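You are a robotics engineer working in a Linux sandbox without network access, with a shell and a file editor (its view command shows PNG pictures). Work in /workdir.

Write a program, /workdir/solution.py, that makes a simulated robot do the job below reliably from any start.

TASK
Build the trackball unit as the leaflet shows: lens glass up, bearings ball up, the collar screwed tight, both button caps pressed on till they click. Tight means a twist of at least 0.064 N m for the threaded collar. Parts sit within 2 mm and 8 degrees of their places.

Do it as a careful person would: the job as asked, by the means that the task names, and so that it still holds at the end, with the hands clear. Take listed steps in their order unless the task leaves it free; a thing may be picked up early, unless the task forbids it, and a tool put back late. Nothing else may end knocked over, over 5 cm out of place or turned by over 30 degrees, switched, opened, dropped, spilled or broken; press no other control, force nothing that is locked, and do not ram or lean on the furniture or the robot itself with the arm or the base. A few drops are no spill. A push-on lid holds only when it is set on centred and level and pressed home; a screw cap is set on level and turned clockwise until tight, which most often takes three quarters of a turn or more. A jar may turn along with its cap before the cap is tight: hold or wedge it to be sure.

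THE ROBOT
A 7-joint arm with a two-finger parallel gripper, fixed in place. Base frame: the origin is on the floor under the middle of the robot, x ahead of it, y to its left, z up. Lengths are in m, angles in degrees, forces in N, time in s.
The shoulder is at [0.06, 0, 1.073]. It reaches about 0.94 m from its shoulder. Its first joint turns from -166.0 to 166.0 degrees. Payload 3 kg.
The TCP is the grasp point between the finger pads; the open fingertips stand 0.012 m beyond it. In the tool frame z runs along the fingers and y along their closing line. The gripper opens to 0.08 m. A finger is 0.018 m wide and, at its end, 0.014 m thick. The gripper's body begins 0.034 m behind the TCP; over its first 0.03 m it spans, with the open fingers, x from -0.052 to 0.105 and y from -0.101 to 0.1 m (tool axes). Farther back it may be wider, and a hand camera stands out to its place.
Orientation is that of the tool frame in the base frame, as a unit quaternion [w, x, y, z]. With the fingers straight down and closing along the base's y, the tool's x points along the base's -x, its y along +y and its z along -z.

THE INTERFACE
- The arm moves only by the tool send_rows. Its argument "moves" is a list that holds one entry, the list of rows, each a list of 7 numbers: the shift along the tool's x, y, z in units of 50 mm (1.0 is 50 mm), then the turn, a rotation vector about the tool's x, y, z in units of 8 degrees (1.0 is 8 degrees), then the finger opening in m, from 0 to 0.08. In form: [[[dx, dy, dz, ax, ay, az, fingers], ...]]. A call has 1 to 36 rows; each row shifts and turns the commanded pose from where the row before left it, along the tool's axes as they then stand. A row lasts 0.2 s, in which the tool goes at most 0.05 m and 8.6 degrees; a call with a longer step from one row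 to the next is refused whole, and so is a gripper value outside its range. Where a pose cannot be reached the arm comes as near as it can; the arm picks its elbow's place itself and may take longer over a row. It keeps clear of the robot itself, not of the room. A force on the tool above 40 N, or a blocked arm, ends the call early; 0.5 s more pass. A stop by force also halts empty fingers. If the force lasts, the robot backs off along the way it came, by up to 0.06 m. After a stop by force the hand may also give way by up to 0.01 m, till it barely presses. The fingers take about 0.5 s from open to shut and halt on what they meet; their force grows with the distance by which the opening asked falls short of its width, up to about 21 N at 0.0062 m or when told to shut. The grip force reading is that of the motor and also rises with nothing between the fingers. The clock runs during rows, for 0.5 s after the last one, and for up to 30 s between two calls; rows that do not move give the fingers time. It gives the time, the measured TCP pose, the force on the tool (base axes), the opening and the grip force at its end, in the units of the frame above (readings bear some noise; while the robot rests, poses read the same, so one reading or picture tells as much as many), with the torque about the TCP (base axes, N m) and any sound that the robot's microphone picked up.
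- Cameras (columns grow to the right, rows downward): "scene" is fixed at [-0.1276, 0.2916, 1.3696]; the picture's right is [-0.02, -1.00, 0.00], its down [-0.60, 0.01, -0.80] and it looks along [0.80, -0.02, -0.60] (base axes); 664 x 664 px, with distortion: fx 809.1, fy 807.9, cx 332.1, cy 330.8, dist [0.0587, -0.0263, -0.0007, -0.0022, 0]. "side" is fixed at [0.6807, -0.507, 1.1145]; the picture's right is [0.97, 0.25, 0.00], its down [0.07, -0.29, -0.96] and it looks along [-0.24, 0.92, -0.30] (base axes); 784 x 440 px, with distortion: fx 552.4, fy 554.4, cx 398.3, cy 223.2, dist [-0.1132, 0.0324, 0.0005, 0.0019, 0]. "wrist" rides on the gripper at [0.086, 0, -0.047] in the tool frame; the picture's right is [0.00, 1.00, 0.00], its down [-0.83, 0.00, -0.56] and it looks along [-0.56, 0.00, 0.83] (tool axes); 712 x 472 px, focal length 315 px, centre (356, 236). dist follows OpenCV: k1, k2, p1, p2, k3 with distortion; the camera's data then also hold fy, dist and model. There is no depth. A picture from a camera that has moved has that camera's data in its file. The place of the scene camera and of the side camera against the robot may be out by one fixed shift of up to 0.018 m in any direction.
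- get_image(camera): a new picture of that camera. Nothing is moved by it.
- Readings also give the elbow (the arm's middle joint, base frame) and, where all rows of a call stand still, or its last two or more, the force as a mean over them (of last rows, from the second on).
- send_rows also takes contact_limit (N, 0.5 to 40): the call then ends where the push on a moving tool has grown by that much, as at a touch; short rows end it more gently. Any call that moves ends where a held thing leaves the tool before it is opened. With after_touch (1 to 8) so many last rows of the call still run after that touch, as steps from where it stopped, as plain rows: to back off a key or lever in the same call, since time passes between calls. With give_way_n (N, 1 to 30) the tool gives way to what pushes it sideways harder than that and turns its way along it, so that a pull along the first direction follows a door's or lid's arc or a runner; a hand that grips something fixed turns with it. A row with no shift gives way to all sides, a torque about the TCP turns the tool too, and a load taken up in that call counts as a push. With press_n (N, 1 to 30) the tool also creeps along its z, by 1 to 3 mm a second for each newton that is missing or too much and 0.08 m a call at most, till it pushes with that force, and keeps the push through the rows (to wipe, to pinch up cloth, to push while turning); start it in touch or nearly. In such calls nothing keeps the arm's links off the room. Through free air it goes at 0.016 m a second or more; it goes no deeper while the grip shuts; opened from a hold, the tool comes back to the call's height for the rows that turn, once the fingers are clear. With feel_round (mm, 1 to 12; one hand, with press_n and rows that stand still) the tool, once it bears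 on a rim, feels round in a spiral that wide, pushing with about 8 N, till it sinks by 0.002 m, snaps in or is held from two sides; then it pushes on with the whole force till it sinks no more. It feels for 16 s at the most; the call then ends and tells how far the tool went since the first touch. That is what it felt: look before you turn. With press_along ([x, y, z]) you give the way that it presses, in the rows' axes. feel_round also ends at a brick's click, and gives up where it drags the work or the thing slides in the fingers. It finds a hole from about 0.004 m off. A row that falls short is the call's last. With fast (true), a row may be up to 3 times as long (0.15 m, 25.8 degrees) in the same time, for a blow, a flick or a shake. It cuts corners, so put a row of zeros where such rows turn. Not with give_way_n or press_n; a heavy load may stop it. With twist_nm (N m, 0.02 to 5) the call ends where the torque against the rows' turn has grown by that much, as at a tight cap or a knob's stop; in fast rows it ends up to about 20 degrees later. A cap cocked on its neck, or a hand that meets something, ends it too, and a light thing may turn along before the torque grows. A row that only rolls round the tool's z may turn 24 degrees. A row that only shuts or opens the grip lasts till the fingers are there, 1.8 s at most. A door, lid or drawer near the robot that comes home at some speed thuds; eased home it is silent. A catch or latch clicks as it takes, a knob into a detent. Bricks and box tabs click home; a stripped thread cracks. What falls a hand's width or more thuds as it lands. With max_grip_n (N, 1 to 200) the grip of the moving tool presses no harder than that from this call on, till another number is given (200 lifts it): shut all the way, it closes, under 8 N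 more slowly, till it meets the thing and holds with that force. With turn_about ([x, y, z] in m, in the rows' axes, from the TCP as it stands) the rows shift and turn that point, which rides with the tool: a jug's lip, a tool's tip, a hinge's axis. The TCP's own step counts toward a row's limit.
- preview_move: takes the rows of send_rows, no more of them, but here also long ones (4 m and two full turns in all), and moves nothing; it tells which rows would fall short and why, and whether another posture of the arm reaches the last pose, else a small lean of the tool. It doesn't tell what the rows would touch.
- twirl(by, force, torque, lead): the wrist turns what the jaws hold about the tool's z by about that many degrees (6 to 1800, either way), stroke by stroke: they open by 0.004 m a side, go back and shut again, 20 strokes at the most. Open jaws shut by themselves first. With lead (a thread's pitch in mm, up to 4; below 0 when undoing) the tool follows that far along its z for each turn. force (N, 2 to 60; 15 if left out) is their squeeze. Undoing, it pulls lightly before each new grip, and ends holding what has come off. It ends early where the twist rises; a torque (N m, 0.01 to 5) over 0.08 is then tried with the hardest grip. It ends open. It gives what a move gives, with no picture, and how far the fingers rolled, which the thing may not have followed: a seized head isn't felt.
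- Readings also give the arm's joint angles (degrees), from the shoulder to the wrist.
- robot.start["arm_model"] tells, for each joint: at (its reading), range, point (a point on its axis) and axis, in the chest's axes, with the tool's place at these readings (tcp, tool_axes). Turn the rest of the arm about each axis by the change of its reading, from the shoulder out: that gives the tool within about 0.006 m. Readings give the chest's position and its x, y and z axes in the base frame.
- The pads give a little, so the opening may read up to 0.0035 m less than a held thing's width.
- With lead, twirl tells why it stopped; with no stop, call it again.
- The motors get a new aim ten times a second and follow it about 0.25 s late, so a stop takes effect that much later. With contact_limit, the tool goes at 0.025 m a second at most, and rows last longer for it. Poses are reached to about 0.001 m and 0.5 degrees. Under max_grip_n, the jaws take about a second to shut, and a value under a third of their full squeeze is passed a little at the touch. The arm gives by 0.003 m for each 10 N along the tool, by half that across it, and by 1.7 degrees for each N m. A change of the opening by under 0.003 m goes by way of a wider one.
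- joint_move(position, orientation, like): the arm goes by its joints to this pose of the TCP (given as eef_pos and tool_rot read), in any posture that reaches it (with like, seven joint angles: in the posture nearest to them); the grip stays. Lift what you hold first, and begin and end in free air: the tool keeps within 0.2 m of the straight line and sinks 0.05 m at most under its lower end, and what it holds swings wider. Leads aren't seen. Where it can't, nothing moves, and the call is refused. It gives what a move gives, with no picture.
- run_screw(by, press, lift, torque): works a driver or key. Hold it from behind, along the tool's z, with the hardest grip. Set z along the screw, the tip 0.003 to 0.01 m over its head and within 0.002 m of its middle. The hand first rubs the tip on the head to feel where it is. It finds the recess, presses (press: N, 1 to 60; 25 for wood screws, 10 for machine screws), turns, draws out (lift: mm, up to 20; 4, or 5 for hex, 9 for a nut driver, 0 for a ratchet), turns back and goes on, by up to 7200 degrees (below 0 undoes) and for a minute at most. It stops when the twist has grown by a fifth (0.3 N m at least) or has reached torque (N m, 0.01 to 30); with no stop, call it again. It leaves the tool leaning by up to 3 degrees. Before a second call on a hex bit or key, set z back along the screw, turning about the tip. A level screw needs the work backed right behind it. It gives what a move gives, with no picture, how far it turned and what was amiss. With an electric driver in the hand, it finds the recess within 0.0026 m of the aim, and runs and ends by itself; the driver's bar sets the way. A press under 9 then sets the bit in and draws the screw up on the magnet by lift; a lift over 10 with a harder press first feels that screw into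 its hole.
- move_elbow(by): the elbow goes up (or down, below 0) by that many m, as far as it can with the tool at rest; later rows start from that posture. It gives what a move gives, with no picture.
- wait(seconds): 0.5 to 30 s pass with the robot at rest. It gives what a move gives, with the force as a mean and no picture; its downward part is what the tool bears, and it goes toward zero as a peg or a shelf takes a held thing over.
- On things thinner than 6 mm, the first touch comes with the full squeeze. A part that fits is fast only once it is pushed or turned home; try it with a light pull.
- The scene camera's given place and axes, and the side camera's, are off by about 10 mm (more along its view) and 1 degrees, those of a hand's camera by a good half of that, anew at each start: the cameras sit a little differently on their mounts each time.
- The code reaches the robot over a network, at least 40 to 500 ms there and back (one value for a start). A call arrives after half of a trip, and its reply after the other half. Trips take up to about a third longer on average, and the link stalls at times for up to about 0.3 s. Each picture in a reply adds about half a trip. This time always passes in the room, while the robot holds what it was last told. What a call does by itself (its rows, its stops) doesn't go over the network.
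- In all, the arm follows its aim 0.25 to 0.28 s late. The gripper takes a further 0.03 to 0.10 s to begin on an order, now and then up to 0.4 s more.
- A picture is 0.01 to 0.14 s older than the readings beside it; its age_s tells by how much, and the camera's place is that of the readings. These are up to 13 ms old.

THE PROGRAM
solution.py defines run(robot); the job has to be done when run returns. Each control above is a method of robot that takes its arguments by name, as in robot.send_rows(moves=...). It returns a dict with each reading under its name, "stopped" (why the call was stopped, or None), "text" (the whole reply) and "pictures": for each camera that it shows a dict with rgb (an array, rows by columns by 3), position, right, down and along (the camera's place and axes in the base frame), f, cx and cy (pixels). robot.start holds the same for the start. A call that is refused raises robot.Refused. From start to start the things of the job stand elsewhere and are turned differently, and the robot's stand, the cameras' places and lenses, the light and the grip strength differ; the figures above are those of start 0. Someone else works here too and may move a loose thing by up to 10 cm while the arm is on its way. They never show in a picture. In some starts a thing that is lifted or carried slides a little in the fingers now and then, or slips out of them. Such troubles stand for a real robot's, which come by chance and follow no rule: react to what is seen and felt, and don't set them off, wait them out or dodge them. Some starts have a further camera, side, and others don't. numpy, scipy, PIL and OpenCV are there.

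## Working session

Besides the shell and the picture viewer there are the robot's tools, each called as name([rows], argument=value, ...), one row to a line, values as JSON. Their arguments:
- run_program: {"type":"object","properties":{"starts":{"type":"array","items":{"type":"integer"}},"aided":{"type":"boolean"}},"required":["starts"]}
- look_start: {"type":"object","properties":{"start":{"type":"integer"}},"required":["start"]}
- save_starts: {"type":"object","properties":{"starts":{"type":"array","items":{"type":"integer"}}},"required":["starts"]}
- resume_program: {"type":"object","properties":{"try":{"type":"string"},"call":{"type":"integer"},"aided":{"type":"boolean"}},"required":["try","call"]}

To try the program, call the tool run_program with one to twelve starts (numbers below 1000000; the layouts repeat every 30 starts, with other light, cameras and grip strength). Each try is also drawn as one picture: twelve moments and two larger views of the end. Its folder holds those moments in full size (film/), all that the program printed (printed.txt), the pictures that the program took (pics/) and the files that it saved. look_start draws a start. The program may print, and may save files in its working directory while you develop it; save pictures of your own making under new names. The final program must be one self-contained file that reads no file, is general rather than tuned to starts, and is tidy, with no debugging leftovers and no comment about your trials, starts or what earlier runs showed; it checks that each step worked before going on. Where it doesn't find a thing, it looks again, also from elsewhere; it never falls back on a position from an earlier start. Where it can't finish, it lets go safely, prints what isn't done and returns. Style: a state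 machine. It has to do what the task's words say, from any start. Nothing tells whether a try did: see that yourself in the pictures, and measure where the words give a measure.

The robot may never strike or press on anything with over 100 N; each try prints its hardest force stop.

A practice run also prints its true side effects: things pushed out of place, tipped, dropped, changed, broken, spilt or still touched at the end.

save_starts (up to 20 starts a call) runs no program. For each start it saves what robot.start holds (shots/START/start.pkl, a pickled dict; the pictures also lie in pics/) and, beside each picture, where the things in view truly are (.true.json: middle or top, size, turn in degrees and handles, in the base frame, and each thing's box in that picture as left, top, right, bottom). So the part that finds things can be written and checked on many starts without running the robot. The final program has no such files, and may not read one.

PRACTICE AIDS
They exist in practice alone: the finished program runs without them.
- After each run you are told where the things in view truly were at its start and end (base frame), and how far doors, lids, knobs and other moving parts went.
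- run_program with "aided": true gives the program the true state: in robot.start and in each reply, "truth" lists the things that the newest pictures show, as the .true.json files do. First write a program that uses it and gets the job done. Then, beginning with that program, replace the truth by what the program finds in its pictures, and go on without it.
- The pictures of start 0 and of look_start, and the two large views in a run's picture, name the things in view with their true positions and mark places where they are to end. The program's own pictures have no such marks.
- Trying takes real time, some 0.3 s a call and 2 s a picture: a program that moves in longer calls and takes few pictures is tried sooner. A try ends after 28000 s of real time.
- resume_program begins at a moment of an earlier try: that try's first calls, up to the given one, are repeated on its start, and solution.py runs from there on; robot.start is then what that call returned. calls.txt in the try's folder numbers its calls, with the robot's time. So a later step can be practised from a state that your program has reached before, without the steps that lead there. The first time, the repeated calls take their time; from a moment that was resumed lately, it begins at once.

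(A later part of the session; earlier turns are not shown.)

```bash
cd /workdir && cat src/30_find.py src/40_world.py
```

```text
# ---------------------------------------------------------------- finding things

def work_heading(picture):
    """The direction in which a fixed camera sees the coloured parts, or None."""
    hue, purity, value = cv2.split(cv2.cvtColor(cv2.GaussianBlur(picture["rgb"], (3, 3), 0), cv2.COLOR_RGB2HSV))
    blue = (hue > 100) & (hue < 125) & (purity > 130) & (value > 45)
    red = ((hue < 4) | (hue > 172)) & (purity > 150) & (value > 70)
    orange = (hue > 6) & (hue < 16) & (purity > 160) & (value > 100)
    place, headings = 1000 * np.asarray(picture["position"]), []
    for rows, columns in map(np.nonzero, (blue, red, orange)):
        rays = np.c_[columns - picture["cx"], rows - picture["cy"], np.full(len(rows), picture["f"])]
        rays = rays @ np.array([picture["right"], picture["down"], picture["along"]])
        spots = place + rays * (NOMINAL_TABLE - place[2]) / np.minimum(rays[:, 2:], -1) - SHOULDER
        spots = spots[abs(flat(spots) - 720) < 380]
        if len(spots) > 20:
            headings.append(np.median(bearing_of(spots.T)))
    return np.mean(headings) if headings else None


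def commonest_colour(views):
    """The colour of the table: the bright grey that fills most of these pictures."""
    pixels = np.vstack([view.rgb[view.open_pixels()][::7] for view in views]).astype(float)
    counts = ndimage.gaussian_filter1d(np.bincount(pixels[:, 1].astype(int), minlength=256) * np.arange(256.0), 5)
    return np.median(pixels[abs(pixels[:, 1] - counts.argmax()) < 10], axis=0)


def find_leaflet(views, spots, table):
    """The leaflet's stand, from printed spots on its leaning face."""
    spots = spots[(spots[:, 2] > table + 25) & (spots[:, 2] < table + 270) & (flat(spots - SHOULDER) < 1300)]
    if len(spots) < 8:
        return None
    lean, best = LEAFLET_LEAN, np.zeros((0, 3))
    for turn in azimuth(np.median(spots, axis=0)) - 90 + np.arange(-60, 60.0):
        local = spots @ rot_z(turn) - lean * (spots[:, 2:] - table) * [0, 1, 0]
        alike = abs(local[:, None, 1] - local[None, :, 1]) < 3
        if alike.sum(1).max() > len(best):
            yaw, best = turn, local[alike[alike.sum(1).argmax()]]
    if len(best) < 8:
        return None
    leaflet = Thing(LEAFLET, rot_z(yaw) @ [np.median(best[:, 0]), best[:, 1].mean(), table], rot_z(yaw))
    heights = np.arange(10, 150, 5.0)
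    inside, outside = (np.vstack([np.c_[np.full_like(heights, side * x), lean * heights, heights] for side in (1, -1)])
                       for x in (208, 212))
    masks = [view.open_pixels() for view in views]

    def side_contrast(guess):
        total = 0
        for view, mask in zip(views, masks):
            a, b = view.project(guess.at(inside)), view.project(guess.at(outside))
            step = sample(view.colours[0], a) - sample(view.colours[0], b)
            total += (np.clip(step, -0.15, 0.15) * (sample(mask, a) * sample(mask, b) > 0.99)).sum()
        return total

    for shifts in (np.arange(-200, 200, 3), np.arange(-8, 9)):
        leaflet = max((leaflet.moved(shift * leaflet.R[:, 0]) for shift in shifts), key=side_contrast)
        leaflet = fit(views, leaflet, reaches=(5, 3))
    return leaflet


class TopView:
    """The pictures merged into one seen from straight above."""
    CELL = 3.0

    def __init__(self, views, middle, z, hidden_by):
        ticks = np.arange(-540, 540, self.CELL)
        x, y = np.meshgrid(middle[0] + ticks, middle[1] + ticks)
        self.points = np.dstack([x, y, np.full_like(x, z)])
        layers = []
        for view in views:
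            pixels = view.project(self.points)
            seen = sample(view.open_pixels(hidden_by), pixels) > 0.99
            layers.append(np.where(seen[..., None], sample(np.dstack(view.colours), pixels), np.inf))
        count = np.isfinite(layers).sum(0)
        median = np.take_along_axis(np.sort(layers, axis=0), count[None] // 2 % len(views), 0)[0]
        self.level, self.red, self.blue = np.where(count > 0, median, 0).transpose(2, 0, 1)

    @cached_property
    def bare_table(self):
        """Mask of the largest stretch that has the table's colour."""
        alike = (abs(self.level - 1) < 0.3) & (abs(self.red) < 0.07) & (abs(self.blue) < 0.07)
        labels = ndimage.label(ndimage.binary_opening(alike, iterations=3))[0]
        return ndimage.binary_closing(labels == np.bincount(labels.ravel())[1:].argmax() + 1, iterations=3)

    @cached_property
    def table_outline(self):
        return cv2.convexHull(self.points[self.bare_table][:, :2].astype(np.float32))

    def on_table(self, point):
        return cv2.pointPolygonTest(self.table_outline, (float(point[0]), float(point[1])), True) > -30

    def rectangles(self, kind, floor):
        """Likely places of the foot, which is darker than the table, or the tray, which is paler."""
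        grey = (abs(self.red) < 0.08) & (abs(self.blue) < 0.1)
        shade = np.log(np.clip(self.level, 0.6, 1.35))
        inside = np.where(grey & (self.level > 0.3), shade - 3 * self.blue if kind is TRAY else -shade, 0)
        outside = np.where(grey & (self.level > 0), inside, 0.25)
        ticks = np.arange(-44, 45) * self.CELL
        grid, found = np.dstack([*np.meshgrid(ticks, ticks), np.zeros((len(ticks),) * 2)]), []
        for yaw in range(0, 180, 3):
            local = (grid @ rot_z(yaw))[..., :2]
            beyond, sides = abs(local) - kind.half, []
            for axis, side in itertools.product((0, 1), (1, -1)):
                here = (beyond.argmax(2) == axis) & (side * local[..., axis] > 0)
                inner, outer = (here & (abs(beyond.max(2) - offset) < 6) for offset in (-9, 9))
                sides.append(cv2.filter2D(inside.astype(np.float32), -1, inner / inner.sum())
                             - cv2.filter2D(outside.astype(np.float32), -1, outer / outer.sum()))
            response = (np.mean(sides, axis=0) + 0.5 * np.min(sides, axis=0)) * (flat(self.points - SHOULDER) < 950)
            cell = np.unravel_index(response.argmax(), response.shape)
            found.append((response[cell], resting(kind, self.points[cell], floor, rot_z(yaw))))
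        return [thing for _, thing in sorted(found, key=lambda entry: -entry[0])[:4]]


def patches(mask):
    """The outer contours of the patches in a mask."""
    mask = cv2.morphologyEx(mask.astype(np.uint8), cv2.MORPH_CLOSE, np.ones((3, 3), np.uint8))
    contours, links = cv2.findContours(mask, cv2.RETR_CCOMP, cv2.CHAIN_APPROX_NONE)
    return [contour[:, 0] for k, contour in enumerate(contours) if links[0, k, 3] < 0 and len(contour) >= 10]


def lying(heading):
    """The axes of a round part that lies on its side with its top toward this heading."""
    return rot_z(heading) @ rot_y(90)


def hole_pattern_yaw(view, thing):
    """The yaw of the board or the carrier, from its two pin holes."""
    top = 1.6 if thing.kind is BOARD else thing.kind.height
    holes = np.vstack([circle(3.0 if thing.kind is BOARD else 1.0, top, at, 10) for at in PINS])
    yaws = np.arange(0, 360, 2.0)
    pixels = view.project(np.array([thing.p + holes @ rot_z(yaw).T for yaw in yaws]))
    if thing.kind is BOARD:
        return yaws[sample(view.colours[1], pixels).reshape(len(yaws), 2, -1).mean(2).min(1).argmax()]
    pockets = np.vstack([circle(2.5, top, at, 7) for at in POCKETS])
    more = view.project(np.array([thing.p + pockets @ rot_z(yaw).T for yaw in yaws]))
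    return yaws[(sample(view.colours[0], pixels).mean(1) + sample(view.colours[0], more).mean(1)).argmin()]


def round_postures(kind, place, floor):
    standing = [np.eye(3), rot_y(180)] if kind is COLLAR else [np.eye(3)]
    return [resting(kind, place, floor, axes) for axes in [*standing, *map(lying, range(0, 360, 45))]]


def centred(view, thing, pixel):
    """A thing slid on its level so that its outline is centred on this pixel."""
    shown = cv2.minAreaRect(view.project(thing.at(thing.kind.outline[0][0])).astype(np.float32))[0]
    return thing.moved(view.on_level(pixel, thing.middle[2]) - view.on_level(shown, thing.middle[2]))


def postures(view, kind, contour, floor):
    """Guesses of how a thing of this kind may rest where this patch shows."""
    centre = cv2.minAreaRect(contour)[0]
    upright = resting(kind, view.on_level(centre, floor + kind.height / 2), floor, np.eye(3))
    if kind in CAPS:
        level = floor + (11 if kind is WHITE_CAP else 7)
        spots = view.on_level(contour, level)
        long_way = np.linalg.svd(spots - spots.mean(0), full_matrices=False)[2][0]
        return [resting(kind, view.on_level(centre, level), floor, rot_z(bearing_of(long_way) + 90))]
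    if kind in KEYED:
        upright = fit([view], upright, reaches=(4,))
        return [resting(kind, upright.p, floor, rot_z(hole_pattern_yaw(view, upright)))]
    if kind is BALL:
        return [upright]
    return [centred(view, guess, centre) for guess in round_postures(kind, upright.p, floor)]


def patch_match(view, thing, visible):
    """How well a thing's outline is filled by its colour and set off by another; None if it is hidden."""
    body = [thing.at(thing.kind.outline[0][0])]
    inside = view.cover(body)
    if not inside.any() or visible[inside].mean() < 0.6 or not sample(visible, view.project(thing.middle[None]))[0]:
        return None
    mask = view.mask_of(thing.kind)
    rim = view.cover(body, grow=5) & ~view.cover(body, grow=2) & visible
    return min(1, mask[inside & visible].mean() / 0.6) * (1 - mask[rim].sum() / max(rim.sum(), 1))


def sightings(view, kind, floor_under, hidden_by):
    """The things of this kind that one picture seems to show."""
    visible = view.open_pixels(hidden_by)
    for contour in patches(view.mask_of(kind) & visible):
        floor = floor_under(kind, view, contour.mean(0))
        place = view.on_level(contour.mean(0), floor + kind.height / 2)
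        expected = view.project(resting(kind, place, floor, np.eye(3)).at(kind.points)).astype(np.float32)
        share = cv2.contourArea(cv2.convexHull(contour)) / max(cv2.contourArea(cv2.convexHull(expected)), 1)
        if 0.3 < share < 2.2 and flat(place - SHOULDER) < 1000:
            thing = best_fit([view], postures(view, kind, contour, floor), reaches=(3, 2), hidden_by=hidden_by)
            thing.score *= patch_match(view, thing, visible) or 0
            if thing.score > 0.2:
                yield thing


def end_for_end(thing):
    length = 12 if thing.kind is BEARING else thing.kind.height
    return replace(thing, p=thing.at(UP * length), R=thing.R @ rot_y(180))


def top_shows(view, thing):
    """Whether the end that is taken for a part's top looks like it: glass, a steel ball, or a cap's closed side."""
    if thing.kind in CAPS:
        return fit([view], Thing(SOCKET, thing.at(UP * thing.kind.height), thing.R), SLIGHTLY, (3, 2)).score < 0.25
    middle = view.project(thing.at(circle(1.3, 13)))
    return sample(glassy(*view.colours) if thing.kind is LENS else ~view.mask_of(BEARING), middle).mean() > 0.4


def top_vote(view, thing):
    """Positive where a picture shows that a part's top is at the end at which it is taken to be, else negative."""
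    toward = view.camera()[0] - thing.middle
    facing = toward @ thing.R[:, 2] / np.linalg.norm(toward)
    if thing.kind is BEARING and abs(facing) < 0.5:
        top, bottom = (sample(view.colours[0], view.project(thing.at(sphere(1.4, z)))).std() for z in (14.2, -2.2))
        return 5 * (top - bottom) * (0.5 - abs(facing)) / (toward @ toward)
    shows = top_shows(view, thing if facing > 0 else end_for_end(thing))
    weight = max(abs(facing) - 0.25, 0) * (3 if thing.kind in CAPS and not shows else 1)
    return (weight if shows == (facing > 0) else -weight) / (toward @ toward)


def right_way_up(views, thing, hidden_by):
    """A part whose ends have a like outline, turned end for end if the pictures show its top at the other end."""
    if thing.kind not in (*SMALL, *CAPS):
        return thing
    ends = thing.at(np.outer((-2, 14), UP))
    votes = [top_vote(view, thing) for view in views if sample(view.open_pixels(hidden_by), view.project(ends)).all()]
    return thing if sum(votes) >= 0 else end_for_end(thing)


def agreement(views, thing, hidden_by):
    """How well the better half of the pictures show a thing; None if none has it in sight."""
    matches = [(view, patch_match(view, thing, view.open_pixels(hidden_by))) for view in views]
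    scores = sorted(match * fit([view], thing, reaches=(), hidden_by=hidden_by).score
                    for view, match in matches if match is not None)
    return np.mean(scores[-max(2, len(scores) // 2):]) * (1 if len(scores) > 1 else 0.75) if scores else None


def same_spot(thing, other):
    return flat(thing.middle - other.middle) < thing.kind.half.min() + 5


def find_parts(views, kind, floor_under, hidden_by, known=()):
    """The things of this kind that the pictures agree on, the surest first; known ones are looked for in place too."""
    seen = sorted((thing for view in views for thing in sightings(view, kind, floor_under, hidden_by)),
                  key=lambda thing: -thing.score)
    clusters = [[thing] for thing in known]
    while seen:
        guesses = [thing for thing in seen if same_spot(thing, seen[0])]
        seen = [thing for thing in seen if thing not in guesses]
        if kind in SMALL:
            guesses = round_postures(kind, np.median([thing.middle for thing in guesses], axis=0), guesses[0].bottom)
        clusters.append(guesses)
    masks, fitted, found = [view.open_pixels(hidden_by) for view in views], [], []
    for guesses in clusters:
        showing = [view for view, mask in zip(views, masks) if patch_match(view, guesses[0], mask) is not None]
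        leaning = abs(wrap(guesses[0].tilt, -45, 90)) > 1 and len(showing) > 1
        thing = best_fit(showing, guesses, ways=ANYHOW if leaning else ON_LEVEL, reaches=(3, 2, 2), hidden_by=hidden_by)
        fitted.append(replace(thing, score=agreement(showing, thing, hidden_by) or 0))
    for thing in sorted(fitted, key=lambda thing: -thing.score):
        if thing.score > 0.33 and not any(same_spot(thing, other) for other in found):
            found.append(right_way_up(views, thing, hidden_by))
    return found


def crossings(views, kind, masks):
    """Points at which the rays to patches of a kind's colour meet."""
    centres = [[cv2.minAreaRect(patch)[0] for patch in sorted(patches(view.mask_of(kind) & mask), key=len)[-4:]]
               for view, mask in zip(views, masks)]
    pairs = [(views[i], views[j], np.array([a]), np.array([b]))
             for i, j in itertools.combinations(range(len(views)), 2) for a in centres[i] for b in centres[j]]
    if not pairs:
        return []
    points, misses, _ = triangulate(pairs, None)
    near = np.min([np.linalg.norm(points - view.camera()[0], axis=1) for view in views], axis=0) < 350
    return list(points[near & (abs(misses) < 12) & (abs(points[:, 2] - NOMINAL_TABLE - 40) < 42)])


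def find_tumbled(views, kind, masked, hiding, likely):
    """A thing of this kind at any height and in any posture, or None; for parts that have fallen.

    It is looked for where its colour shows and at the likely points, but not on the masked bodies.
    hiding(view, thing) tells what may stand before it.
    """
    masks = [view.open_pixels(masked) for view in views]
    leans = [(0, 0), (0, 180), *itertools.product(range(0, 360, 45), (25, 55, 90))]
    spins = {BOARD: range(0, 360, 20), CARRIER: range(0, 360, 20)}.get(kind, range(0, 180, 30) if kind in CAPS else (0,))

    def filled(thing):
        return sum(patch_match(view, thing, mask) or 0 for view, mask in zip(views, masks))

    def placed(point, axes):
        return Thing(kind, point - axes[:, 2] * kind.height / 2, axes)

    best = None
    points = [*crossings(views, kind, masks), *likely]
    for point in sorted(points, key=lambda point: -filled(placed(point, np.eye(3))))[:3]:
        hidden_by = partial(hiding, thing=placed(point, np.eye(3)))
        guesses = [placed(point, rot_z(heading) @ rot_y(lean) @ rot_z(spin)) for heading, lean in leans for spin in spins]
        guesses = sorted(guesses, key=lambda guess: -fit(views, guess, UPRIGHT, (6,), hidden_by).score)[:8]
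        thing = best_fit(views, guesses, ways=ANYHOW, reaches=(8, 5, 3, 2, 2), hidden_by=hidden_by)
        thing.score = agreement(views, thing, hidden_by) or 0
        if thing.score > (best.score if best else 0.45):
            best = right_way_up(views, thing, hidden_by)
    return best
# ---------------------------------------------------------------- what is where, and what fits between

def shell(x, y, z, spacing):
    """Points on the faces of a box."""
    ticks = [np.linspace(*span, int(np.ceil(np.ptp(span) / spacing)) + 1) for span in (x, y, z)]
    points = box(*ticks)
    return points[((points == points.min(0)) | (points == points.max(0))).any(1)]


FINGER = np.vstack([shell((-9, 9), (0, 14), (-9, 12), 3.1),
                    *[shell((-10, 10), (2, 14 + 0.48 * (-z - 9)), (z, z), 5) for z in (-15, -21, -27, -33)]])
HAND_BODY = np.vstack([shell((-22, 22), (-102, 102), (-60, -34), 10), shell((-32, 32), (-102, 102), (-105, -62), 16),
                       shell((-52, -30), (-25, 25), (-90, -48), 10), shell((30, 85), (-12, 12), (-100, -66), 14),
                       shell((-21, 21), (-13, 13), (-26, 0), 9) @ CAMERA_AXES.T + CAMERA_PLACE,
                       shell((-48, 75), (-75, 75), (-170, -108), 25), shell((-55, 55), (-55, 55), (-290, -170), 30)])
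BODY_MARGIN = 3.0


def prism_distance(local, half, corner):
    beyond = abs(local) - half
    side = beyond[:, :2] + corner
    outward = flat(np.maximum(side, 0)) + np.minimum(side.max(1), 0) - corner
    return np.hypot(np.maximum(outward, 0), np.maximum(beyond[:, 2], 0)) + np.minimum(np.maximum(outward, beyond[:, 2]), 0)


def distance_to(thing, points):
    """Distances from a thing's surface, negative inside it."""
    local = thing.local(points)
    if thing.kind is LEAFLET:
        x, y, z = local.T
        front, back = (LEAFLET_LEAN * z - y - 2) * 0.866, y - 196 + 0.17 * z
        beyond = np.c_[abs(x) - 210, np.maximum.reduce([front, back, z - 266])]
        return flat(np.maximum(beyond, 0)) + np.minimum(beyond.max(1), 0)
    if thing.kind is TRAY:
        outward = prism_distance(local * [1, 1, 0], np.array([*TRAY.half, 1000]), 7)
        rim = np.c_[abs(outward + 1.6) - 1.6, local[:, 2] - TRAY.height]
        return np.minimum(flat(np.maximum(rim, 0)) + np.minimum(rim.max(1), 0),
                          np.maximum(outward, local[:, 2] - TRAY_FLOOR))
    return np.min([prism_distance(local - middle, half, corner) for middle, half, corner in thing.kind.prisms], axis=0)


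@dataclass
class World:
    table: float = NOMINAL_TABLE
    leaflet: Thing = None
    tray: Thing = None
    stand: Thing = None
    foot: Thing = None
    top_view: TopView = None
    loose: list = field(default_factory=list)
    fitted: list = field(default_factory=list)   # the parts that are on the foot, in its frame
    failed_grasps: list = field(default_factory=list)
    phantoms: list = field(default_factory=list)   # parts that a closer look did not bear out

    @property
    def mounted(self):
        return [part.carried(self.foot.p, self.foot.R) for part in self.fitted if self.foot]

    @property
    def things(self):
        fixed = [self.leaflet, self.tray, self.stand, self.foot]
        return [thing for thing in fixed if thing] + self.loose + self.mounted

    def without(self, thing):
        return replace(self, loose=[other for other in self.loose if other is not thing])

    def parts(self, kind):
        return [thing for thing in self.loose if thing.kind is kind]

    def on_foot(self, thing):
        return flat(thing.middle - self.foot.p) < 25 + thing.kind.half.max()

    def hiding(self, view, thing, load=None):
        """The bodies that may stand between the camera and a thing."""
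        eye, level, bodies = view.camera()[0], max(thing.bottom, thing.sunk) + 2, []
        for other in self.things + ([load.carried(view.tcp, view.tool_axes)] if load else []):
            itself = other.kind is thing.kind and (thing.kind.count == 1 or flat(other.middle - thing.middle) < 9)
            if itself or other.kind in (TRAY, STAND):
                continue
            for body in other.bodies:
                over = body[:, 2].min() > level and flat(body.mean(0) - thing.p) < thing.kind.half.max()
                before = body[:, 2].max() > level and flat(body.mean(0) - eye) < flat(thing.middle - eye) - 3
                if over or before:
                    bodies.append(body)
        return bodies

    def floor_under(self, kind, view, pixel):
        """The level on which a part stands that shows at this pixel."""
        def over(thing, level, inset):
            place = view.on_level(pixel, self.table + level + kind.height / 2)
            return thing and (abs(thing.local(place)[:2]) < thing.kind.half - inset).all()

        if kind is BOARD and over(self.stand or self.tray, BOARD_STAND, 3):
            return self.table + BOARD_STAND
        if over(self.foot, PLATE_TOP, 3):
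            return self.table + PLATE_TOP
        return self.table + (TRAY_FLOOR if over(self.tray, TRAY_FLOOR, 5) else 0)

    @property
    def screens(self):
        """The bodies behind which loose parts may hide."""
        return [body for thing in [self.leaflet, *self.mounted] for body in thing.bodies] + self.foot.bodies[1:]

    def missing(self, kind):
        return kind.count - sum(part.kind is kind for part in self.fitted + self.loose)

    def update(self, views, held=None):
        """Enters the loose parts that these pictures show and strikes those that are gone; returns the seen ones."""
        hidden, seen = self.screens + (held.bodies if held else []), []
        tray = fit(views, self.tray, reaches=(8, 5, 3, 2), hidden_by=hidden)
        if tray.score > max(0.6, fit(views, self.tray, reaches=(), hidden_by=hidden).score + 0.3):
            self.tray = tray
        for kind in PARTS:
            known = self.parts(kind)
            room = self.missing(kind) + len(known) - bool(held and held.kind is kind)
            found = find_parts(views, kind, self.floor_under, hidden, known) if room > 0 else []
            found = [new for new in found if self.top_view.on_table(new.p) and (
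                new.score > 0.6 or not any(old.kind is kind and same_spot(old, new) for old in self.phantoms))]
            ranked = [(new.score + any(same_spot(old, new) for old in known), new) for new in found]
            for old in known:
                matches = [patch_match(view, old, view.open_pixels(hidden)) for view in views]
                matches = [match for match in matches if match is not None]
                gone = len(matches) >= min(len(views), 2) > 0 and max(matches) < 0.15
                if not gone and not any(same_spot(old, new) for new in found):
                    ranked.append((0.5, old))
            kept = [thing for _, thing in sorted(ranked, key=lambda entry: -entry[0])[:room]]
            self.loose = [thing for thing in self.loose if thing.kind is not kind] + kept
            seen += [thing for thing in kept if thing in found]
            hidden = hidden + [body for thing in kept if thing in found or kind is COLLAR for body in thing.bodies]
        return seen

    def enter_tumbled(self, views, kind, instead_of=None):
        """Enters a part that leans or lies on something, if the pictures show that better; returns it or None."""
        others = self.without(instead_of)
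        alike = [part for part in self.mounted if part.kind is kind]
        masked = [body for thing in [self.leaflet, *alike, *others.loose] for body in thing.bodies]
        ticks = np.arange(-18, 19, 3)
        on_carrier = self.foot.at(box(ticks, ticks, (CARRIER_TOP + 4.5,))) if kind in SMALL else []
        part = find_tumbled(views, kind, masked, others.hiding, on_carrier)
        if not part or not self.top_view.on_table(part.p):
            return None
        rim = part.at(kind.points)
        if replace(others, table=-np.inf).distance(rim).min() > 3 and abs(wrap(part.tilt, -45, 90)) < 25:
            part = fit(views, settled(part, self.table), hidden_by=masked)   # there is nothing that it could lean on
        if part.score < (instead_of.score + 0.12 if instead_of else 0.45):
            return None
        self.loose = others.loose + [part]
        return part

    def distance(self, points, limit=40.0):
        """Least distance of each point from the table or any thing, up to limit."""
        least = np.minimum(points[:, 2] - self.table, limit)
        for thing in self.things:
            size = np.linalg.norm([*thing.kind.half, thing.kind.height / 2]) + limit
            near = ((points - thing.middle) ** 2).sum(1) < size ** 2
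            if near.any():
                least[near] = np.minimum(least[near], distance_to(thing, points[near]))
        return least

    def clearance(self, pose, opening, load=None):
        """Free space round the hand and its load (a thing in its frame); negative if it cannot be there."""
        return self.space(pose, opening, load) if pose.spare_reach() >= 5 else -50

    def space(self, pose, opening, load):
        """The same, reach aside. Space under the fingers counts tenfold, as heights are known better than places."""
        finger = FINGER + [0, opening / 2, 0]
        close = [finger, finger * [1, -1, 1]] + ([load.at(load.kind.points[::2])] if load else [])
        close = np.vstack(close) @ pose.R.T + pose.p
        room = self.distance(close).min()
        if 0 < room < 10:
            room = min(10 * room, self.distance(close + 9 * room * UP).min())
        return min(room, self.distance(HAND_BODY @ pose.R.T + pose.p).min() - BODY_MARGIN)

    def route(self, start, goal, opening, load=None):
        """Way points that pass over everything, from above start to above goal; None if there are none."""
        def raised(pose, height):
            finger = FINGER + [0, opening / 2, 0]
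            points = np.vstack([finger, HAND_BODY] + ([load.at(load.kind.points)] if load else []))
            return pose.shifted(UP * max(0, self.table + height - (points @ pose.R[2] + pose.p[2]).min()))

        def free(way):
            poses = [pose for a, b in zip(way, way[1:]) for pose in a.steps_to(b, 15, 8)]
            least = min(8, *(self.space(end, opening, load) - 1 for end in (way[0], way[-1])))
            reach = min(2, start.spare_reach() - 2)
            return least > -1 and all(pose.spare_reach() > reach and self.space(pose, opening, load) >= least
                                      for pose in poses)

        def drawn_in(pose, back, upright):
            pose = pose.shifted(-polar(min(back, max(0, flat(pose.p - SHOULDER) - 480)), azimuth(pose.p)))
            return replace(pose, pitch=0) if upright else pose

        options = itertools.product((58, 85, 115, 160, 220), (0, 50, 110, 180), (False, True))
        for height, back, upright in sorted(options, key=sum):
            ends = [raised(pose, height) for pose in (start, goal)]
            way = [ends[0], *(drawn_in(pose, back, upright) for pose in ends), ends[1]]
            if free(way):
                return way
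        return None

    def viewpoints(self, target, distance, best_pitch):
        """Poses, one for each yaw that allows it, from which the hand camera has a free view of target."""
        poses, pitches = [], sorted((0, 20, 35, 50, -10), key=lambda pitch: abs(pitch - best_pitch + 3))
        in_the_way = replace(self, foot=None) if flat(target - self.foot.p) < 30 else self
        for turn in range(-105, 196, 15):
            for pitch, off_axis in itertools.product(pitches, (0, -15, -27)):
                pose = Pose(np.zeros(3), azimuth(target) + turn, pitch)
                ray = pose.R @ CAMERA_AXES @ [0, np.sin(np.radians(off_axis)), np.cos(np.radians(off_axis))]
                pose = pose.shifted(target - distance * ray - pose.R @ CAMERA_PLACE)
                sight = target - ray * np.arange(45, distance, 8)[:, None]
                if (ray[2] < -0.6 and pose.p[2] > self.table + 70 and in_the_way.distance(sight).min() > 6
                        and self.clearance(pose, 80) > 10):
                    poses.append(pose)
                    break
        return poses

    def free_spots(self, near):
        """Places on the bare table, well within reach, with the roomiest and nearest first."""
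        top = self.top_view
        bare = ndimage.distance_transform_edt(top.bare_table) * top.CELL
        spots, bare = top.points[::6, ::6].reshape(-1, 3) * [1, 1, 0] + UP * self.table, bare[::6, ::6].ravel()
        usable = (bare > 36) & (abs(flat(spots - SHOULDER) - 600) < 130)
        spots, bare = spots[usable], bare[usable]
        room = replace(self, table=-np.inf).distance(spots + UP * 8, limit=80)
        merit = np.minimum(room, bare + 15) - 0.05 * flat(spots - near) - 0.2 * np.maximum(flat(spots - SHOULDER) - 640, 0)
        return [spots[k] for k in np.argsort(-merit) if room[k] > 40]
```

```bash
cd /workdir && cat src/50_plan.py src/60_hand.py
```

```text
# ---------------------------------------------------------------- the leaflet's steps, and grasps for them

@dataclass(eq=False)
class Step:
    """One part and its place; heights are over the underside of the foot."""
    kind: Kind
    at: np.ndarray            # its place on the foot
    home: float               # height of its underside when it is in place
    entry: float              # height at which it meets what guides it
    release: float            # height at which it is let go
    tips: float               # height of the fingertips over its underside while it is held
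    tool_yaws: tuple = tuple(range(0, 360, 15))   # in the foot's frame; the first is preferred if only two
    offset: float = 0.0       # the fingers keep this much farther from the foot's middle than the part

    def goal(self, foot, z=None):
        return Thing(self.kind, foot.at(self.at + UP * (self.home if z is None else z)), foot.R)


CARRIER_TOP = BOSS_TOP + BOARD.height + CARRIER.height
MIDDLE = np.zeros(3)
PITCHES = (-26, -22, -10, 0, 10, 20, 30, 45, 52)
PITCH_RANGES = ((-22, 45), (-26, 52), (-30, 60))   # the wider, the higher the hand must stay over the table
STEPS = (
    Step(BOARD, MIDDLE, BOSS_TOP, PIN_TOP, BOSS_TOP + 3.2, -2.5),
    Step(CARRIER, MIDDLE, CARRIER_TOP - 14, PIN_TOP, CARRIER_TOP - 14, 4),
    Step(LENS, MIDDLE, 28.4, CARRIER_TOP, 35, 6),
    *[Step(BEARING, at, 33.3, CARRIER_TOP, 35.6, 5.5, (bearing_of(at) + 180, bearing_of(at)), 2) for at in POCKETS],
    Step(BALL, MIDDLE, 44.2, 48, 44.2, 9),
    Step(COLLAR, MIDDLE, PLATE_TOP, CARRIER_TOP, 20.5, 22),
    *[Step(kind, at, 16.8, 23, 16.8, 5, (bearing_of(at) + 180, bearing_of(at))) for kind, at in zip(CAPS, SWITCHES)],
)


@dataclass
class Transfer:
    """Where the hand takes a thing, and where it lets it go."""
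    thing: Thing
    grasp: Pose
    opening: float
    release: Pose


def width_across(thing, yaw):
    """The width between fingers that close on a thing at this yaw; the foot is held by its boss."""
    return np.ptp(thing.at(BOSS if thing.kind is FOOT else thing.kind.points) @ polar(1, yaw + 90))


def pinch(place, tips, yaw, pitch=0.0, aside=0.0):
    """The pose with the fingers round place and their lowest corner at the height tips."""
    pose = Pose(np.zeros(3), yaw, pitch)
    corners = np.array([[-9, 0, 12], [9, 0, 12]]) @ pose.R.T
    lead = pose.R @ [np.clip(aside - pitch / 5, -9, 9), 0, 12]
    return pose.shifted([*(place - lead)[:2], tips - corners[:, 2].min()]).unwound()


def tip_height(world, thing, wanted):
    """The height of the fingertips round a thing; they reach below it only where it is on the stand."""
    on_stand = world.stand and thing.bottom > world.stand.top - 2 and flat(thing.p - world.stand.p) < 15
    return thing.bottom + (wanted if on_stand else max(wanted, 0.2))


def grasp_room(world, thing, pose):
    """Free space round a grasp as the fingers come in and shut, and the opening to come in with."""
    others, width = world.without(thing), width_across(thing, pose.yaw)
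    if any(np.linalg.norm(pose.p - failed.p) < 4 and abs(wrap(pose.yaw - failed.yaw, -90, 180)) < 12
           and abs(pose.pitch - failed.pitch) < 5 for failed in world.failed_grasps):
        return 0, 0
    for gap in (12, 6):
        room = others.clearance(pose, width + gap)
        if room > 2:
            break
    return min(room, gap, others.clearance(pose, width + 1) + 0.5) if room > 0 else room, width + gap


def mount_poses(world, step, margin=3):
    """The tool poses at which a step can be done, each with its merit."""
    goal, poses = step.goal(world.foot, step.release), []
    others = replace(world, foot=None, fitted=[])
    outward = world.foot.R @ step.at / max(np.linalg.norm(step.at), 1)
    for rank, yaw in enumerate(step.tool_yaws):
        pose = pinch(goal.p + step.offset * outward, goal.p[2] + step.tips, world.foot.yaw + yaw)
        room = min(others.clearance(pose, width_across(goal, pose.yaw) + 8), pose.spare_reach() - 5)
        if room > margin:
            liked = -20 * rank if len(step.tool_yaws) == 2 else -abs(pose.yaw - azimuth(pose.p)) / 30
            poses.append((min(room, 15) + liked, pose))
    return poses


def plan_mounting(world, step, thing):
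    """The best way to take a thing straight to its place, or None."""
    if thing.tilt > 10:
        return None
    goal, places = step.goal(world.foot), mount_poses(world.without(thing), step)
    rooms, plans = {}, []
    for merit, place in places:
        if thing.kind in KEYED:
            yaws = [place.yaw + thing.yaw - goal.yaw + half for half in ((0, 180) if thing.kind in CAPS else (0,))]
        else:
            yaws = range(0, 360, 10)
        for yaw in yaws:
            aside = rot_z(yaw - place.yaw) @ (place.p - goal.p)
            grasp = pinch(thing.p + aside, tip_height(world, thing, step.tips), yaw)
            key = tuple(np.round([*grasp.p, grasp.yaw], 1))
            if key not in rooms:
                rooms[key] = grasp_room(world, thing, grasp)
            room, opening = rooms[key]
            if room > 1:
                plans.append((merit + 3 * room - abs(grasp.yaw - place.yaw) / 40, Transfer(thing, grasp, opening, place)))
    return max(plans, key=lambda plan: plan[0])[1] if plans else None


def grip_flaw(thing, pose):
    """How far the fingers are from meeting a thing squarely, as a slope that friction has to bear."""
    local = (thing.at(thing.kind.skin) - pose.p) @ pose.R
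    beyond_pads = np.maximum(abs(local[:, 0]) - 9, local[:, 2] - 12)
    held, near = local[beyond_pads < -0.7], local[beyond_pads < 1.3]
    if len(held) < 6:
        return np.inf
    across, spots = held[:, 1], held[:, ::2]
    skew = KDTree(spots[across > across.max() - 0.25]).query(spots[across < across.min() + 0.25])[0].min()
    return max(skew / max(np.ptp(across), 1), (np.ptp(near[:, 1]) - np.ptp(across)) / 4)


def holds(world, thing):
    """Ways to hold a thing however it rests: (cost, what pinch takes, pitch to let go at).

    One that leans, lies or is upside down is best held so that the wrist can right it.
    """
    leans = 10 < thing.tilt < 170
    heading = bearing_of(thing.R[:, 2]) if leans else thing.yaw
    lowest = tip_height(world, thing, -3 if thing.kind is BOARD else 1.3)
    levels = sorted({max(thing.middle[2] - depth, lowest) for depth in (10, 6, 4, 2.5, 1, -1.5)})
    place = thing.at(UP * 8.5) if thing.kind in SMALL and abs(thing.tilt - 90) < 45 else thing.middle
    enough = 90 + 0.55 * (90 - thing.kind.tipping) if thing.tilt > 135 else max(27, 0.6 * thing.kind.tipping)
    for turn, pitch, aside, tips in itertools.product(range(0, 360, 15), PITCHES, (0, -6, 6, -11, 11), levels):
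        if abs(aside - pitch / 5) > 11.5:
            continue
        hold, cost = (place, tips, heading + turn, pitch, aside), abs(pitch) / 5 + abs(aside) + tips - levels[0]
        yield cost, hold, pitch
        if leans:
            senses = {0: (-1,), 180: (1,)}.get(turn, ())
        else:
            senses = (-1, 1) if thing.tilt > 10 and (turn % 180 == 0 or thing.kind not in CAPS) else ()
        for upright in pitch + thing.tilt * np.array(senses):
            for end in {np.clip(upright, *limits) for limits in PITCH_RANGES}:
                if abs(upright - end) < enough:
                    yield cost + abs(upright - end) * thing.kind.tipping / 120 - 120, hold, end


def lands_first(load, pitch):
    """Whether a held thing reaches the table before the body of the hand does."""
    height = Pose(np.zeros(3), 0, pitch).R[2]
    return (HAND_BODY @ height).min() - BODY_MARGIN - 1 > (load.at(load.kind.points) @ height).min()


def moving_grasps(world, thing, count):
    """Grasps good enough to carry a thing to another spot: (pose, opening, pitch to let go at); best first."""
    grasps = []
    for cost, hold, end in sorted(holds(world, thing), key=lambda hold: hold[0]):
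        grasp = pinch(*hold)
        possible = grasp.spare_reach() > 5 and lands_first(thing.within(grasp.p, grasp.R), end)
        flaw = grip_flaw(thing, grasp) if possible else np.inf
        room, opening = grasp_room(world, thing, grasp) if flaw < 0.4 else (0, 0)
        if room > 0.5:
            grasps.append((cost + 30 * flaw - 2 * min(room, 6) - min(grasp.spare_reach(), 25) / 5, grasp, opening, end))
        if len(grasps) == count:
            break
    return [grasp[1:] for grasp in sorted(grasps, key=lambda grasp: grasp[0])]


def plan_move(world, thing):
    """A way to put a thing, stood up if it lies, on a spot from which it can go on; or None."""
    others, grasps = world.without(thing), moving_grasps(world, thing, 30)
    step = next(step for step in STEPS[len(world.fitted):] if step.kind is thing.kind)
    for (grasp, opening, pitch), spot in itertools.product(grasps[:6], others.free_spots(thing.p)[:60:6]):
        load = thing.within(grasp.p, grasp.R)
        for turn in sorted(range(-180, 180, 30), key=abs):
            release = Pose(np.zeros(3), grasp.yaw + turn + azimuth(spot) - azimuth(thing.p), pitch)
            turned = load.carried(release.p, release.R)
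            lowest = min(turned.bottom, (FINGER @ release.R[2]).min() - 0.3)
            release = release.shifted([*(spot - turned.middle)[:2], spot[2] - lowest]).unwound()
            put = settled(load.carried(release.p, release.R), spot[2])
            after = replace(others, loose=others.loose + [put])
            if others.clearance(release, opening) > 0.5 and (
                    plan_mounting(after, step, put) if put.tilt < 10 else
                    any(first.pitch != last for first, _, last in moving_grasps(after, put, 1))):
                return Transfer(thing, grasp, opening, release)
    return None


def foot_suits(world, margin=4):
    """Whether the hand can do every step with the foot where it is; loose parts will be gone by then."""
    bare = replace(world, loose=[])
    return all(len(mount_poses(bare, step, margin)) >= (10 if len(step.tool_yaws) > 2 else 1) for step in STEPS[::-1])


def plan_foot_shift(world, lengths, margin):
    """The smallest slide of the foot after which it suits, or None."""
    foot, inward = world.foot, azimuth(world.foot.p) + 180
    others, rim = replace(world, foot=None, fitted=[], table=-np.inf), slab(64, 38, 16, (0, 8))
    rim = np.vstack([rim + share * (np.roll(rim, 1, 0) - rim) for share in np.arange(0, 1, 0.05)])
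    options = itertools.product(lengths, (0, -20, 20, -45, 45, -70, 70), (0, -13, 13, -26, 26))
    for length, side, turn in sorted(options, key=lambda option: option[0] + abs(option[2]) / 2 + abs(option[1]) / 20):
        shift = polar(length, inward + side)
        way = [foot.moved(shift * share, rot_z(turn * share)) for share in np.linspace(0.1, 1, 10)]
        after = replace(world, foot=way[-1])
        if min(others.distance(stage.at(rim)).min() for stage in way) < 4 or not foot_suits(after, margin):
            continue
        for pitch, yaw in itertools.product((0, -10, 10, 20), sorted(range(-90, 195, 15), key=abs)):
            grasp = pinch(foot.p, foot.p[2] + PLATE_TOP + 1.5, azimuth(foot.p) + yaw, pitch)
            release = grasp.turned(turn, foot.p).shifted(shift)
            if world.clearance(grasp, 54) > 1 and after.clearance(release, 54) > 1:
                return Transfer(foot, grasp, 54, release)
    return None


# ---------------------------------------------------------------- looking and carrying

SLIDING = freedoms([(0.5, 0, 0), (0, 0.05, 0), (0, 0, 1.5)], [(0, 0.7, 0), (0, 0, 0.7)])   # in the tool's axes
SQUEEZE = {BOARD: 14, BALL: 16, COLLAR: 14}


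def fit_load(views, load):
    """The held part as these pictures show it, and whether it has slid."""
    views = [view.in_tool_frame() for view in views]
    steady = fit(views, load, SLIDING, (4, 2, 2))
    slid = best_fit(views, [load.moved(UP * z) for z in (2, 3.5, 5, -2)], ways=SLIDING, reaches=(3, 2, 2))
    apart = np.linalg.norm(slid.p - steady.p)
    return (slid, True) if apart > 1.2 and slid.score > steady.score + 0.04 * apart else (steady, False)


class Hand:
    """The arm and its camera at work among the things of the world."""

    def __init__(self, robot):
        self.robot = robot
        self.arm = Arm(robot)
        self.world = World()
        self.optics = Optics()
        self.load = None        # the held part, in the tool's frame
        self.load_width = 0.0

    @property
    def held(self):
        return self.load.carried(self.arm.p, self.arm.axes)

    @property
    def holding(self):
        return bool(self.load) and self.arm.width > max(3, self.load_width - 7)

    @property
    def upright_pitch(self):
        """The tool's pitch at which the held part is upright."""
        axis = self.load.R[:, 2]
        return np.degrees(np.arctan2(axis[0], -axis[2]))

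    def picture(self):
        return View(self.robot.get_image(camera="wrist")["pictures"]["wrist"], self.arm.reply, self.optics)

    def refit(self, views, thing, ways=ON_LEVEL, reaches=(5, 3, 2, 2)):
        return fit(views, thing, ways, reaches, partial(self.world.hiding, thing=thing, load=self.load))

    def travel(self, goal, opening=None):
        """Goes over everything to a pose, setting the fingers on the way, and comes down warily."""
        arm = self.arm
        arm.aim_here()
        way = self.world.route(arm.aim, goal, max(arm.width, opening or 0), self.load)
        if way is None:
            raise Trouble("there is no free way")
        if opening:
            arm.glide(way[0])
            arm.opening = min(opening, 80)
        pace = 16 if self.load else 40
        if way[-1].p[2] < goal.p[2] + 5:
            arm.glide(*way, goal, shift=pace, rest=2)
        else:
            arm.glide(*way, shift=pace, rest=1)
            arm.glide(goal, shift=5, rest=2, contact_limit=6)

    def straighten(self):
        """Gives a twisted arm its plain posture back, high over the table."""
        if self.arm.twisted:
            heading = azimuth(self.arm.p)
            home = Pose(around_robot(470, heading, self.world.table + 190), heading)
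            with suppress(Trouble):
                self.travel(home)
            self.arm.untwist(home)

    def look_from(self, pose, opening=None):
        self.straighten()
        self.travel(pose, opening)
        return self.picture()

    def inspect(self, target, turns, distance, pitch=20):
        """Pictures of a spot from sides that are about these angles apart."""
        poses = self.world.viewpoints(target, distance, pitch) or self.world.viewpoints(target, distance + 90, pitch)
        if not poses:
            return []

        def nearest(yaw):
            return min(poses, key=lambda pose: abs(wrap(pose.yaw - yaw)))

        first = min(poses, key=lambda pose: abs(pose.yaw - self.arm.aim.yaw) / 10 + sum(
            abs(wrap(nearest(pose.yaw + turn).yaw - pose.yaw - turn)) for turn in turns))
        chosen = {pose.yaw: pose for pose in (nearest(first.yaw + turn) for turn in turns)}
        order = sorted(chosen, reverse=bool(self.arm.aim.yaw > np.mean(list(chosen))))
        return [self.look_from(chosen[yaw]) for yaw in order]

    def take(self, transfer):
        """Grips a thing after a last look at it."""
        arm, thing, grasp = self.arm, transfer.thing, transfer.grasp
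        tips = (FINGER @ grasp.R[2]).min()
        above = grasp.at_height(thing.top + 10 - tips)
        view = self.look_from(above, transfer.opening)
        visible = view.open_pixels(self.world.hiding(view, thing))
        in_sight = thing.kind is FOOT or patch_match(view, thing, visible) is not None
        seen = self.refit([view], thing, reaches=(7, 4, 2, 2)) if in_sight else thing
        self.world = self.world.without(thing)
        if seen.score < 0.3 or flat(seen.p - thing.p) > 4:
            raise Trouble(f"the {thing.kind.name} is not where it was")
        turn = wrap(seen.yaw - thing.yaw) if thing.kind in KEYED else 0
        grasp = grasp.turned(turn, thing.middle).shifted(seen.middle - thing.middle)
        self.world.failed_grasps.append(grasp)   # until it is known to hold
        arm.glide(grasp.at_height(above.p[2] - 5))
        on_floor = grasp.p[2] + tips < thing.bottom + 0.5 < self.world.table + BOARD_STAND - 2
        if arm.lower(grasp.p[2] - on_floor, limit=4) and arm.p[2] > grasp.p[2] + 2:
            raise Trouble("the fingers met something")
        if on_floor:
            arm.grip(0, 5)
        arm.grip(0, SQUEEZE.get(thing.kind, 20))
        if not -3.5 - 3 * (thing.tilt > 10) < arm.width - width_across(seen, grasp.yaw) < 1.5 + (thing.tilt > 10):
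            raise Trouble(f"the fingers did not get the {thing.kind.name}")
        self.world.failed_grasps.pop()
        across = arm.axes[:, 1]
        seen = seen.moved(across * ((arm.p - seen.middle) @ across))
        if thing.kind in CAPS and thing.tilt < 10:
            seen = seen.moved(turn=rot_z(wrap(bearing_of(across) - bearing_of(seen.R[:, 1]), -45, 90)))
        self.load, self.load_width = seen.within(arm.p, arm.axes), arm.width

    def check_load(self, view):
        """Measures how the held part sits, since it may have slid; returns whether it was made out."""
        arm, here = self.arm, self.arm.aim
        if not self.holding:
            raise Trouble(f"the {self.load.kind.name} has left the fingers")
        seen, slid = fit_load([view], self.load)
        self.note(" load", seen.score, slid, seen.p - self.load.p, seen.tilt)
        if slid or seen.score < 0.4:
            # What lies behind the part may feign or hide its outline, so it is looked at against another background.
            arm.glide(here.shifted(45 * UP), shift=8, rest=2)
            views = [view, self.picture()]
            arm.glide(here, shift=8, rest=2)
            seen, slid = fit_load(views[0 if slid else 1:], self.load)
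            self.note(" load again", seen.score, slid, seen.p - self.load.p, seen.tilt)
        if seen.score > 0.4:
            self.load = seen
        return seen.score > 0.4

    def pose_for(self, goal, yaw):
        """The tool pose, near this yaw, that brings the held part upright onto goal."""
        pose = Pose(np.zeros(3), yaw, np.clip(self.upright_pitch, -12, 12))
        if goal.kind in KEYED:
            period = 180 if goal.kind in CAPS else 360
            miss = goal.yaw - self.load.carried(pose.p, pose.R).yaw
            pose = pose.turned(wrap(miss, -period / 2, period), pose.p)
        return pose.shifted(goal.p - pose.R @ self.load.p)

    def let_go(self):
        """Opens the fingers and lifts them clear; returns the part as it was left."""
        part, self.load = self.held, None
        self.arm.grip(self.arm.width + (6 if part.kind in SMALL else 10))
        self.arm.rise_to(part.top + 24)
        return part

    def set_down(self, release):
        """Puts the held part on the table, from a pose at which it touches that, after a look at the spot."""
        arm, table = self.arm, self.world.table
        view = self.look_from(release.shifted(58 * UP))
        self.check_load(view)
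        self.world.update([view], self.held)
        if replace(self.world, table=-np.inf).clearance(release, arm.width + 10, self.load) < 0.5:
            raise Trouble("the spot is not free")
        arm.glide(release.shifted(24 * UP), shift=5, rest=2, contact_limit=4)
        lowest = min(self.held.bottom + 0.7, (FINGER @ arm.axes[2]).min() + arm.p[2] + 1)
        if arm.lower(arm.p[2] - lowest + table - 1.4, limit=3) and self.held.bottom > table + 15:
            raise Trouble("the spot is not free")
        self.world.loose.append(settled(self.let_go(), table))
```

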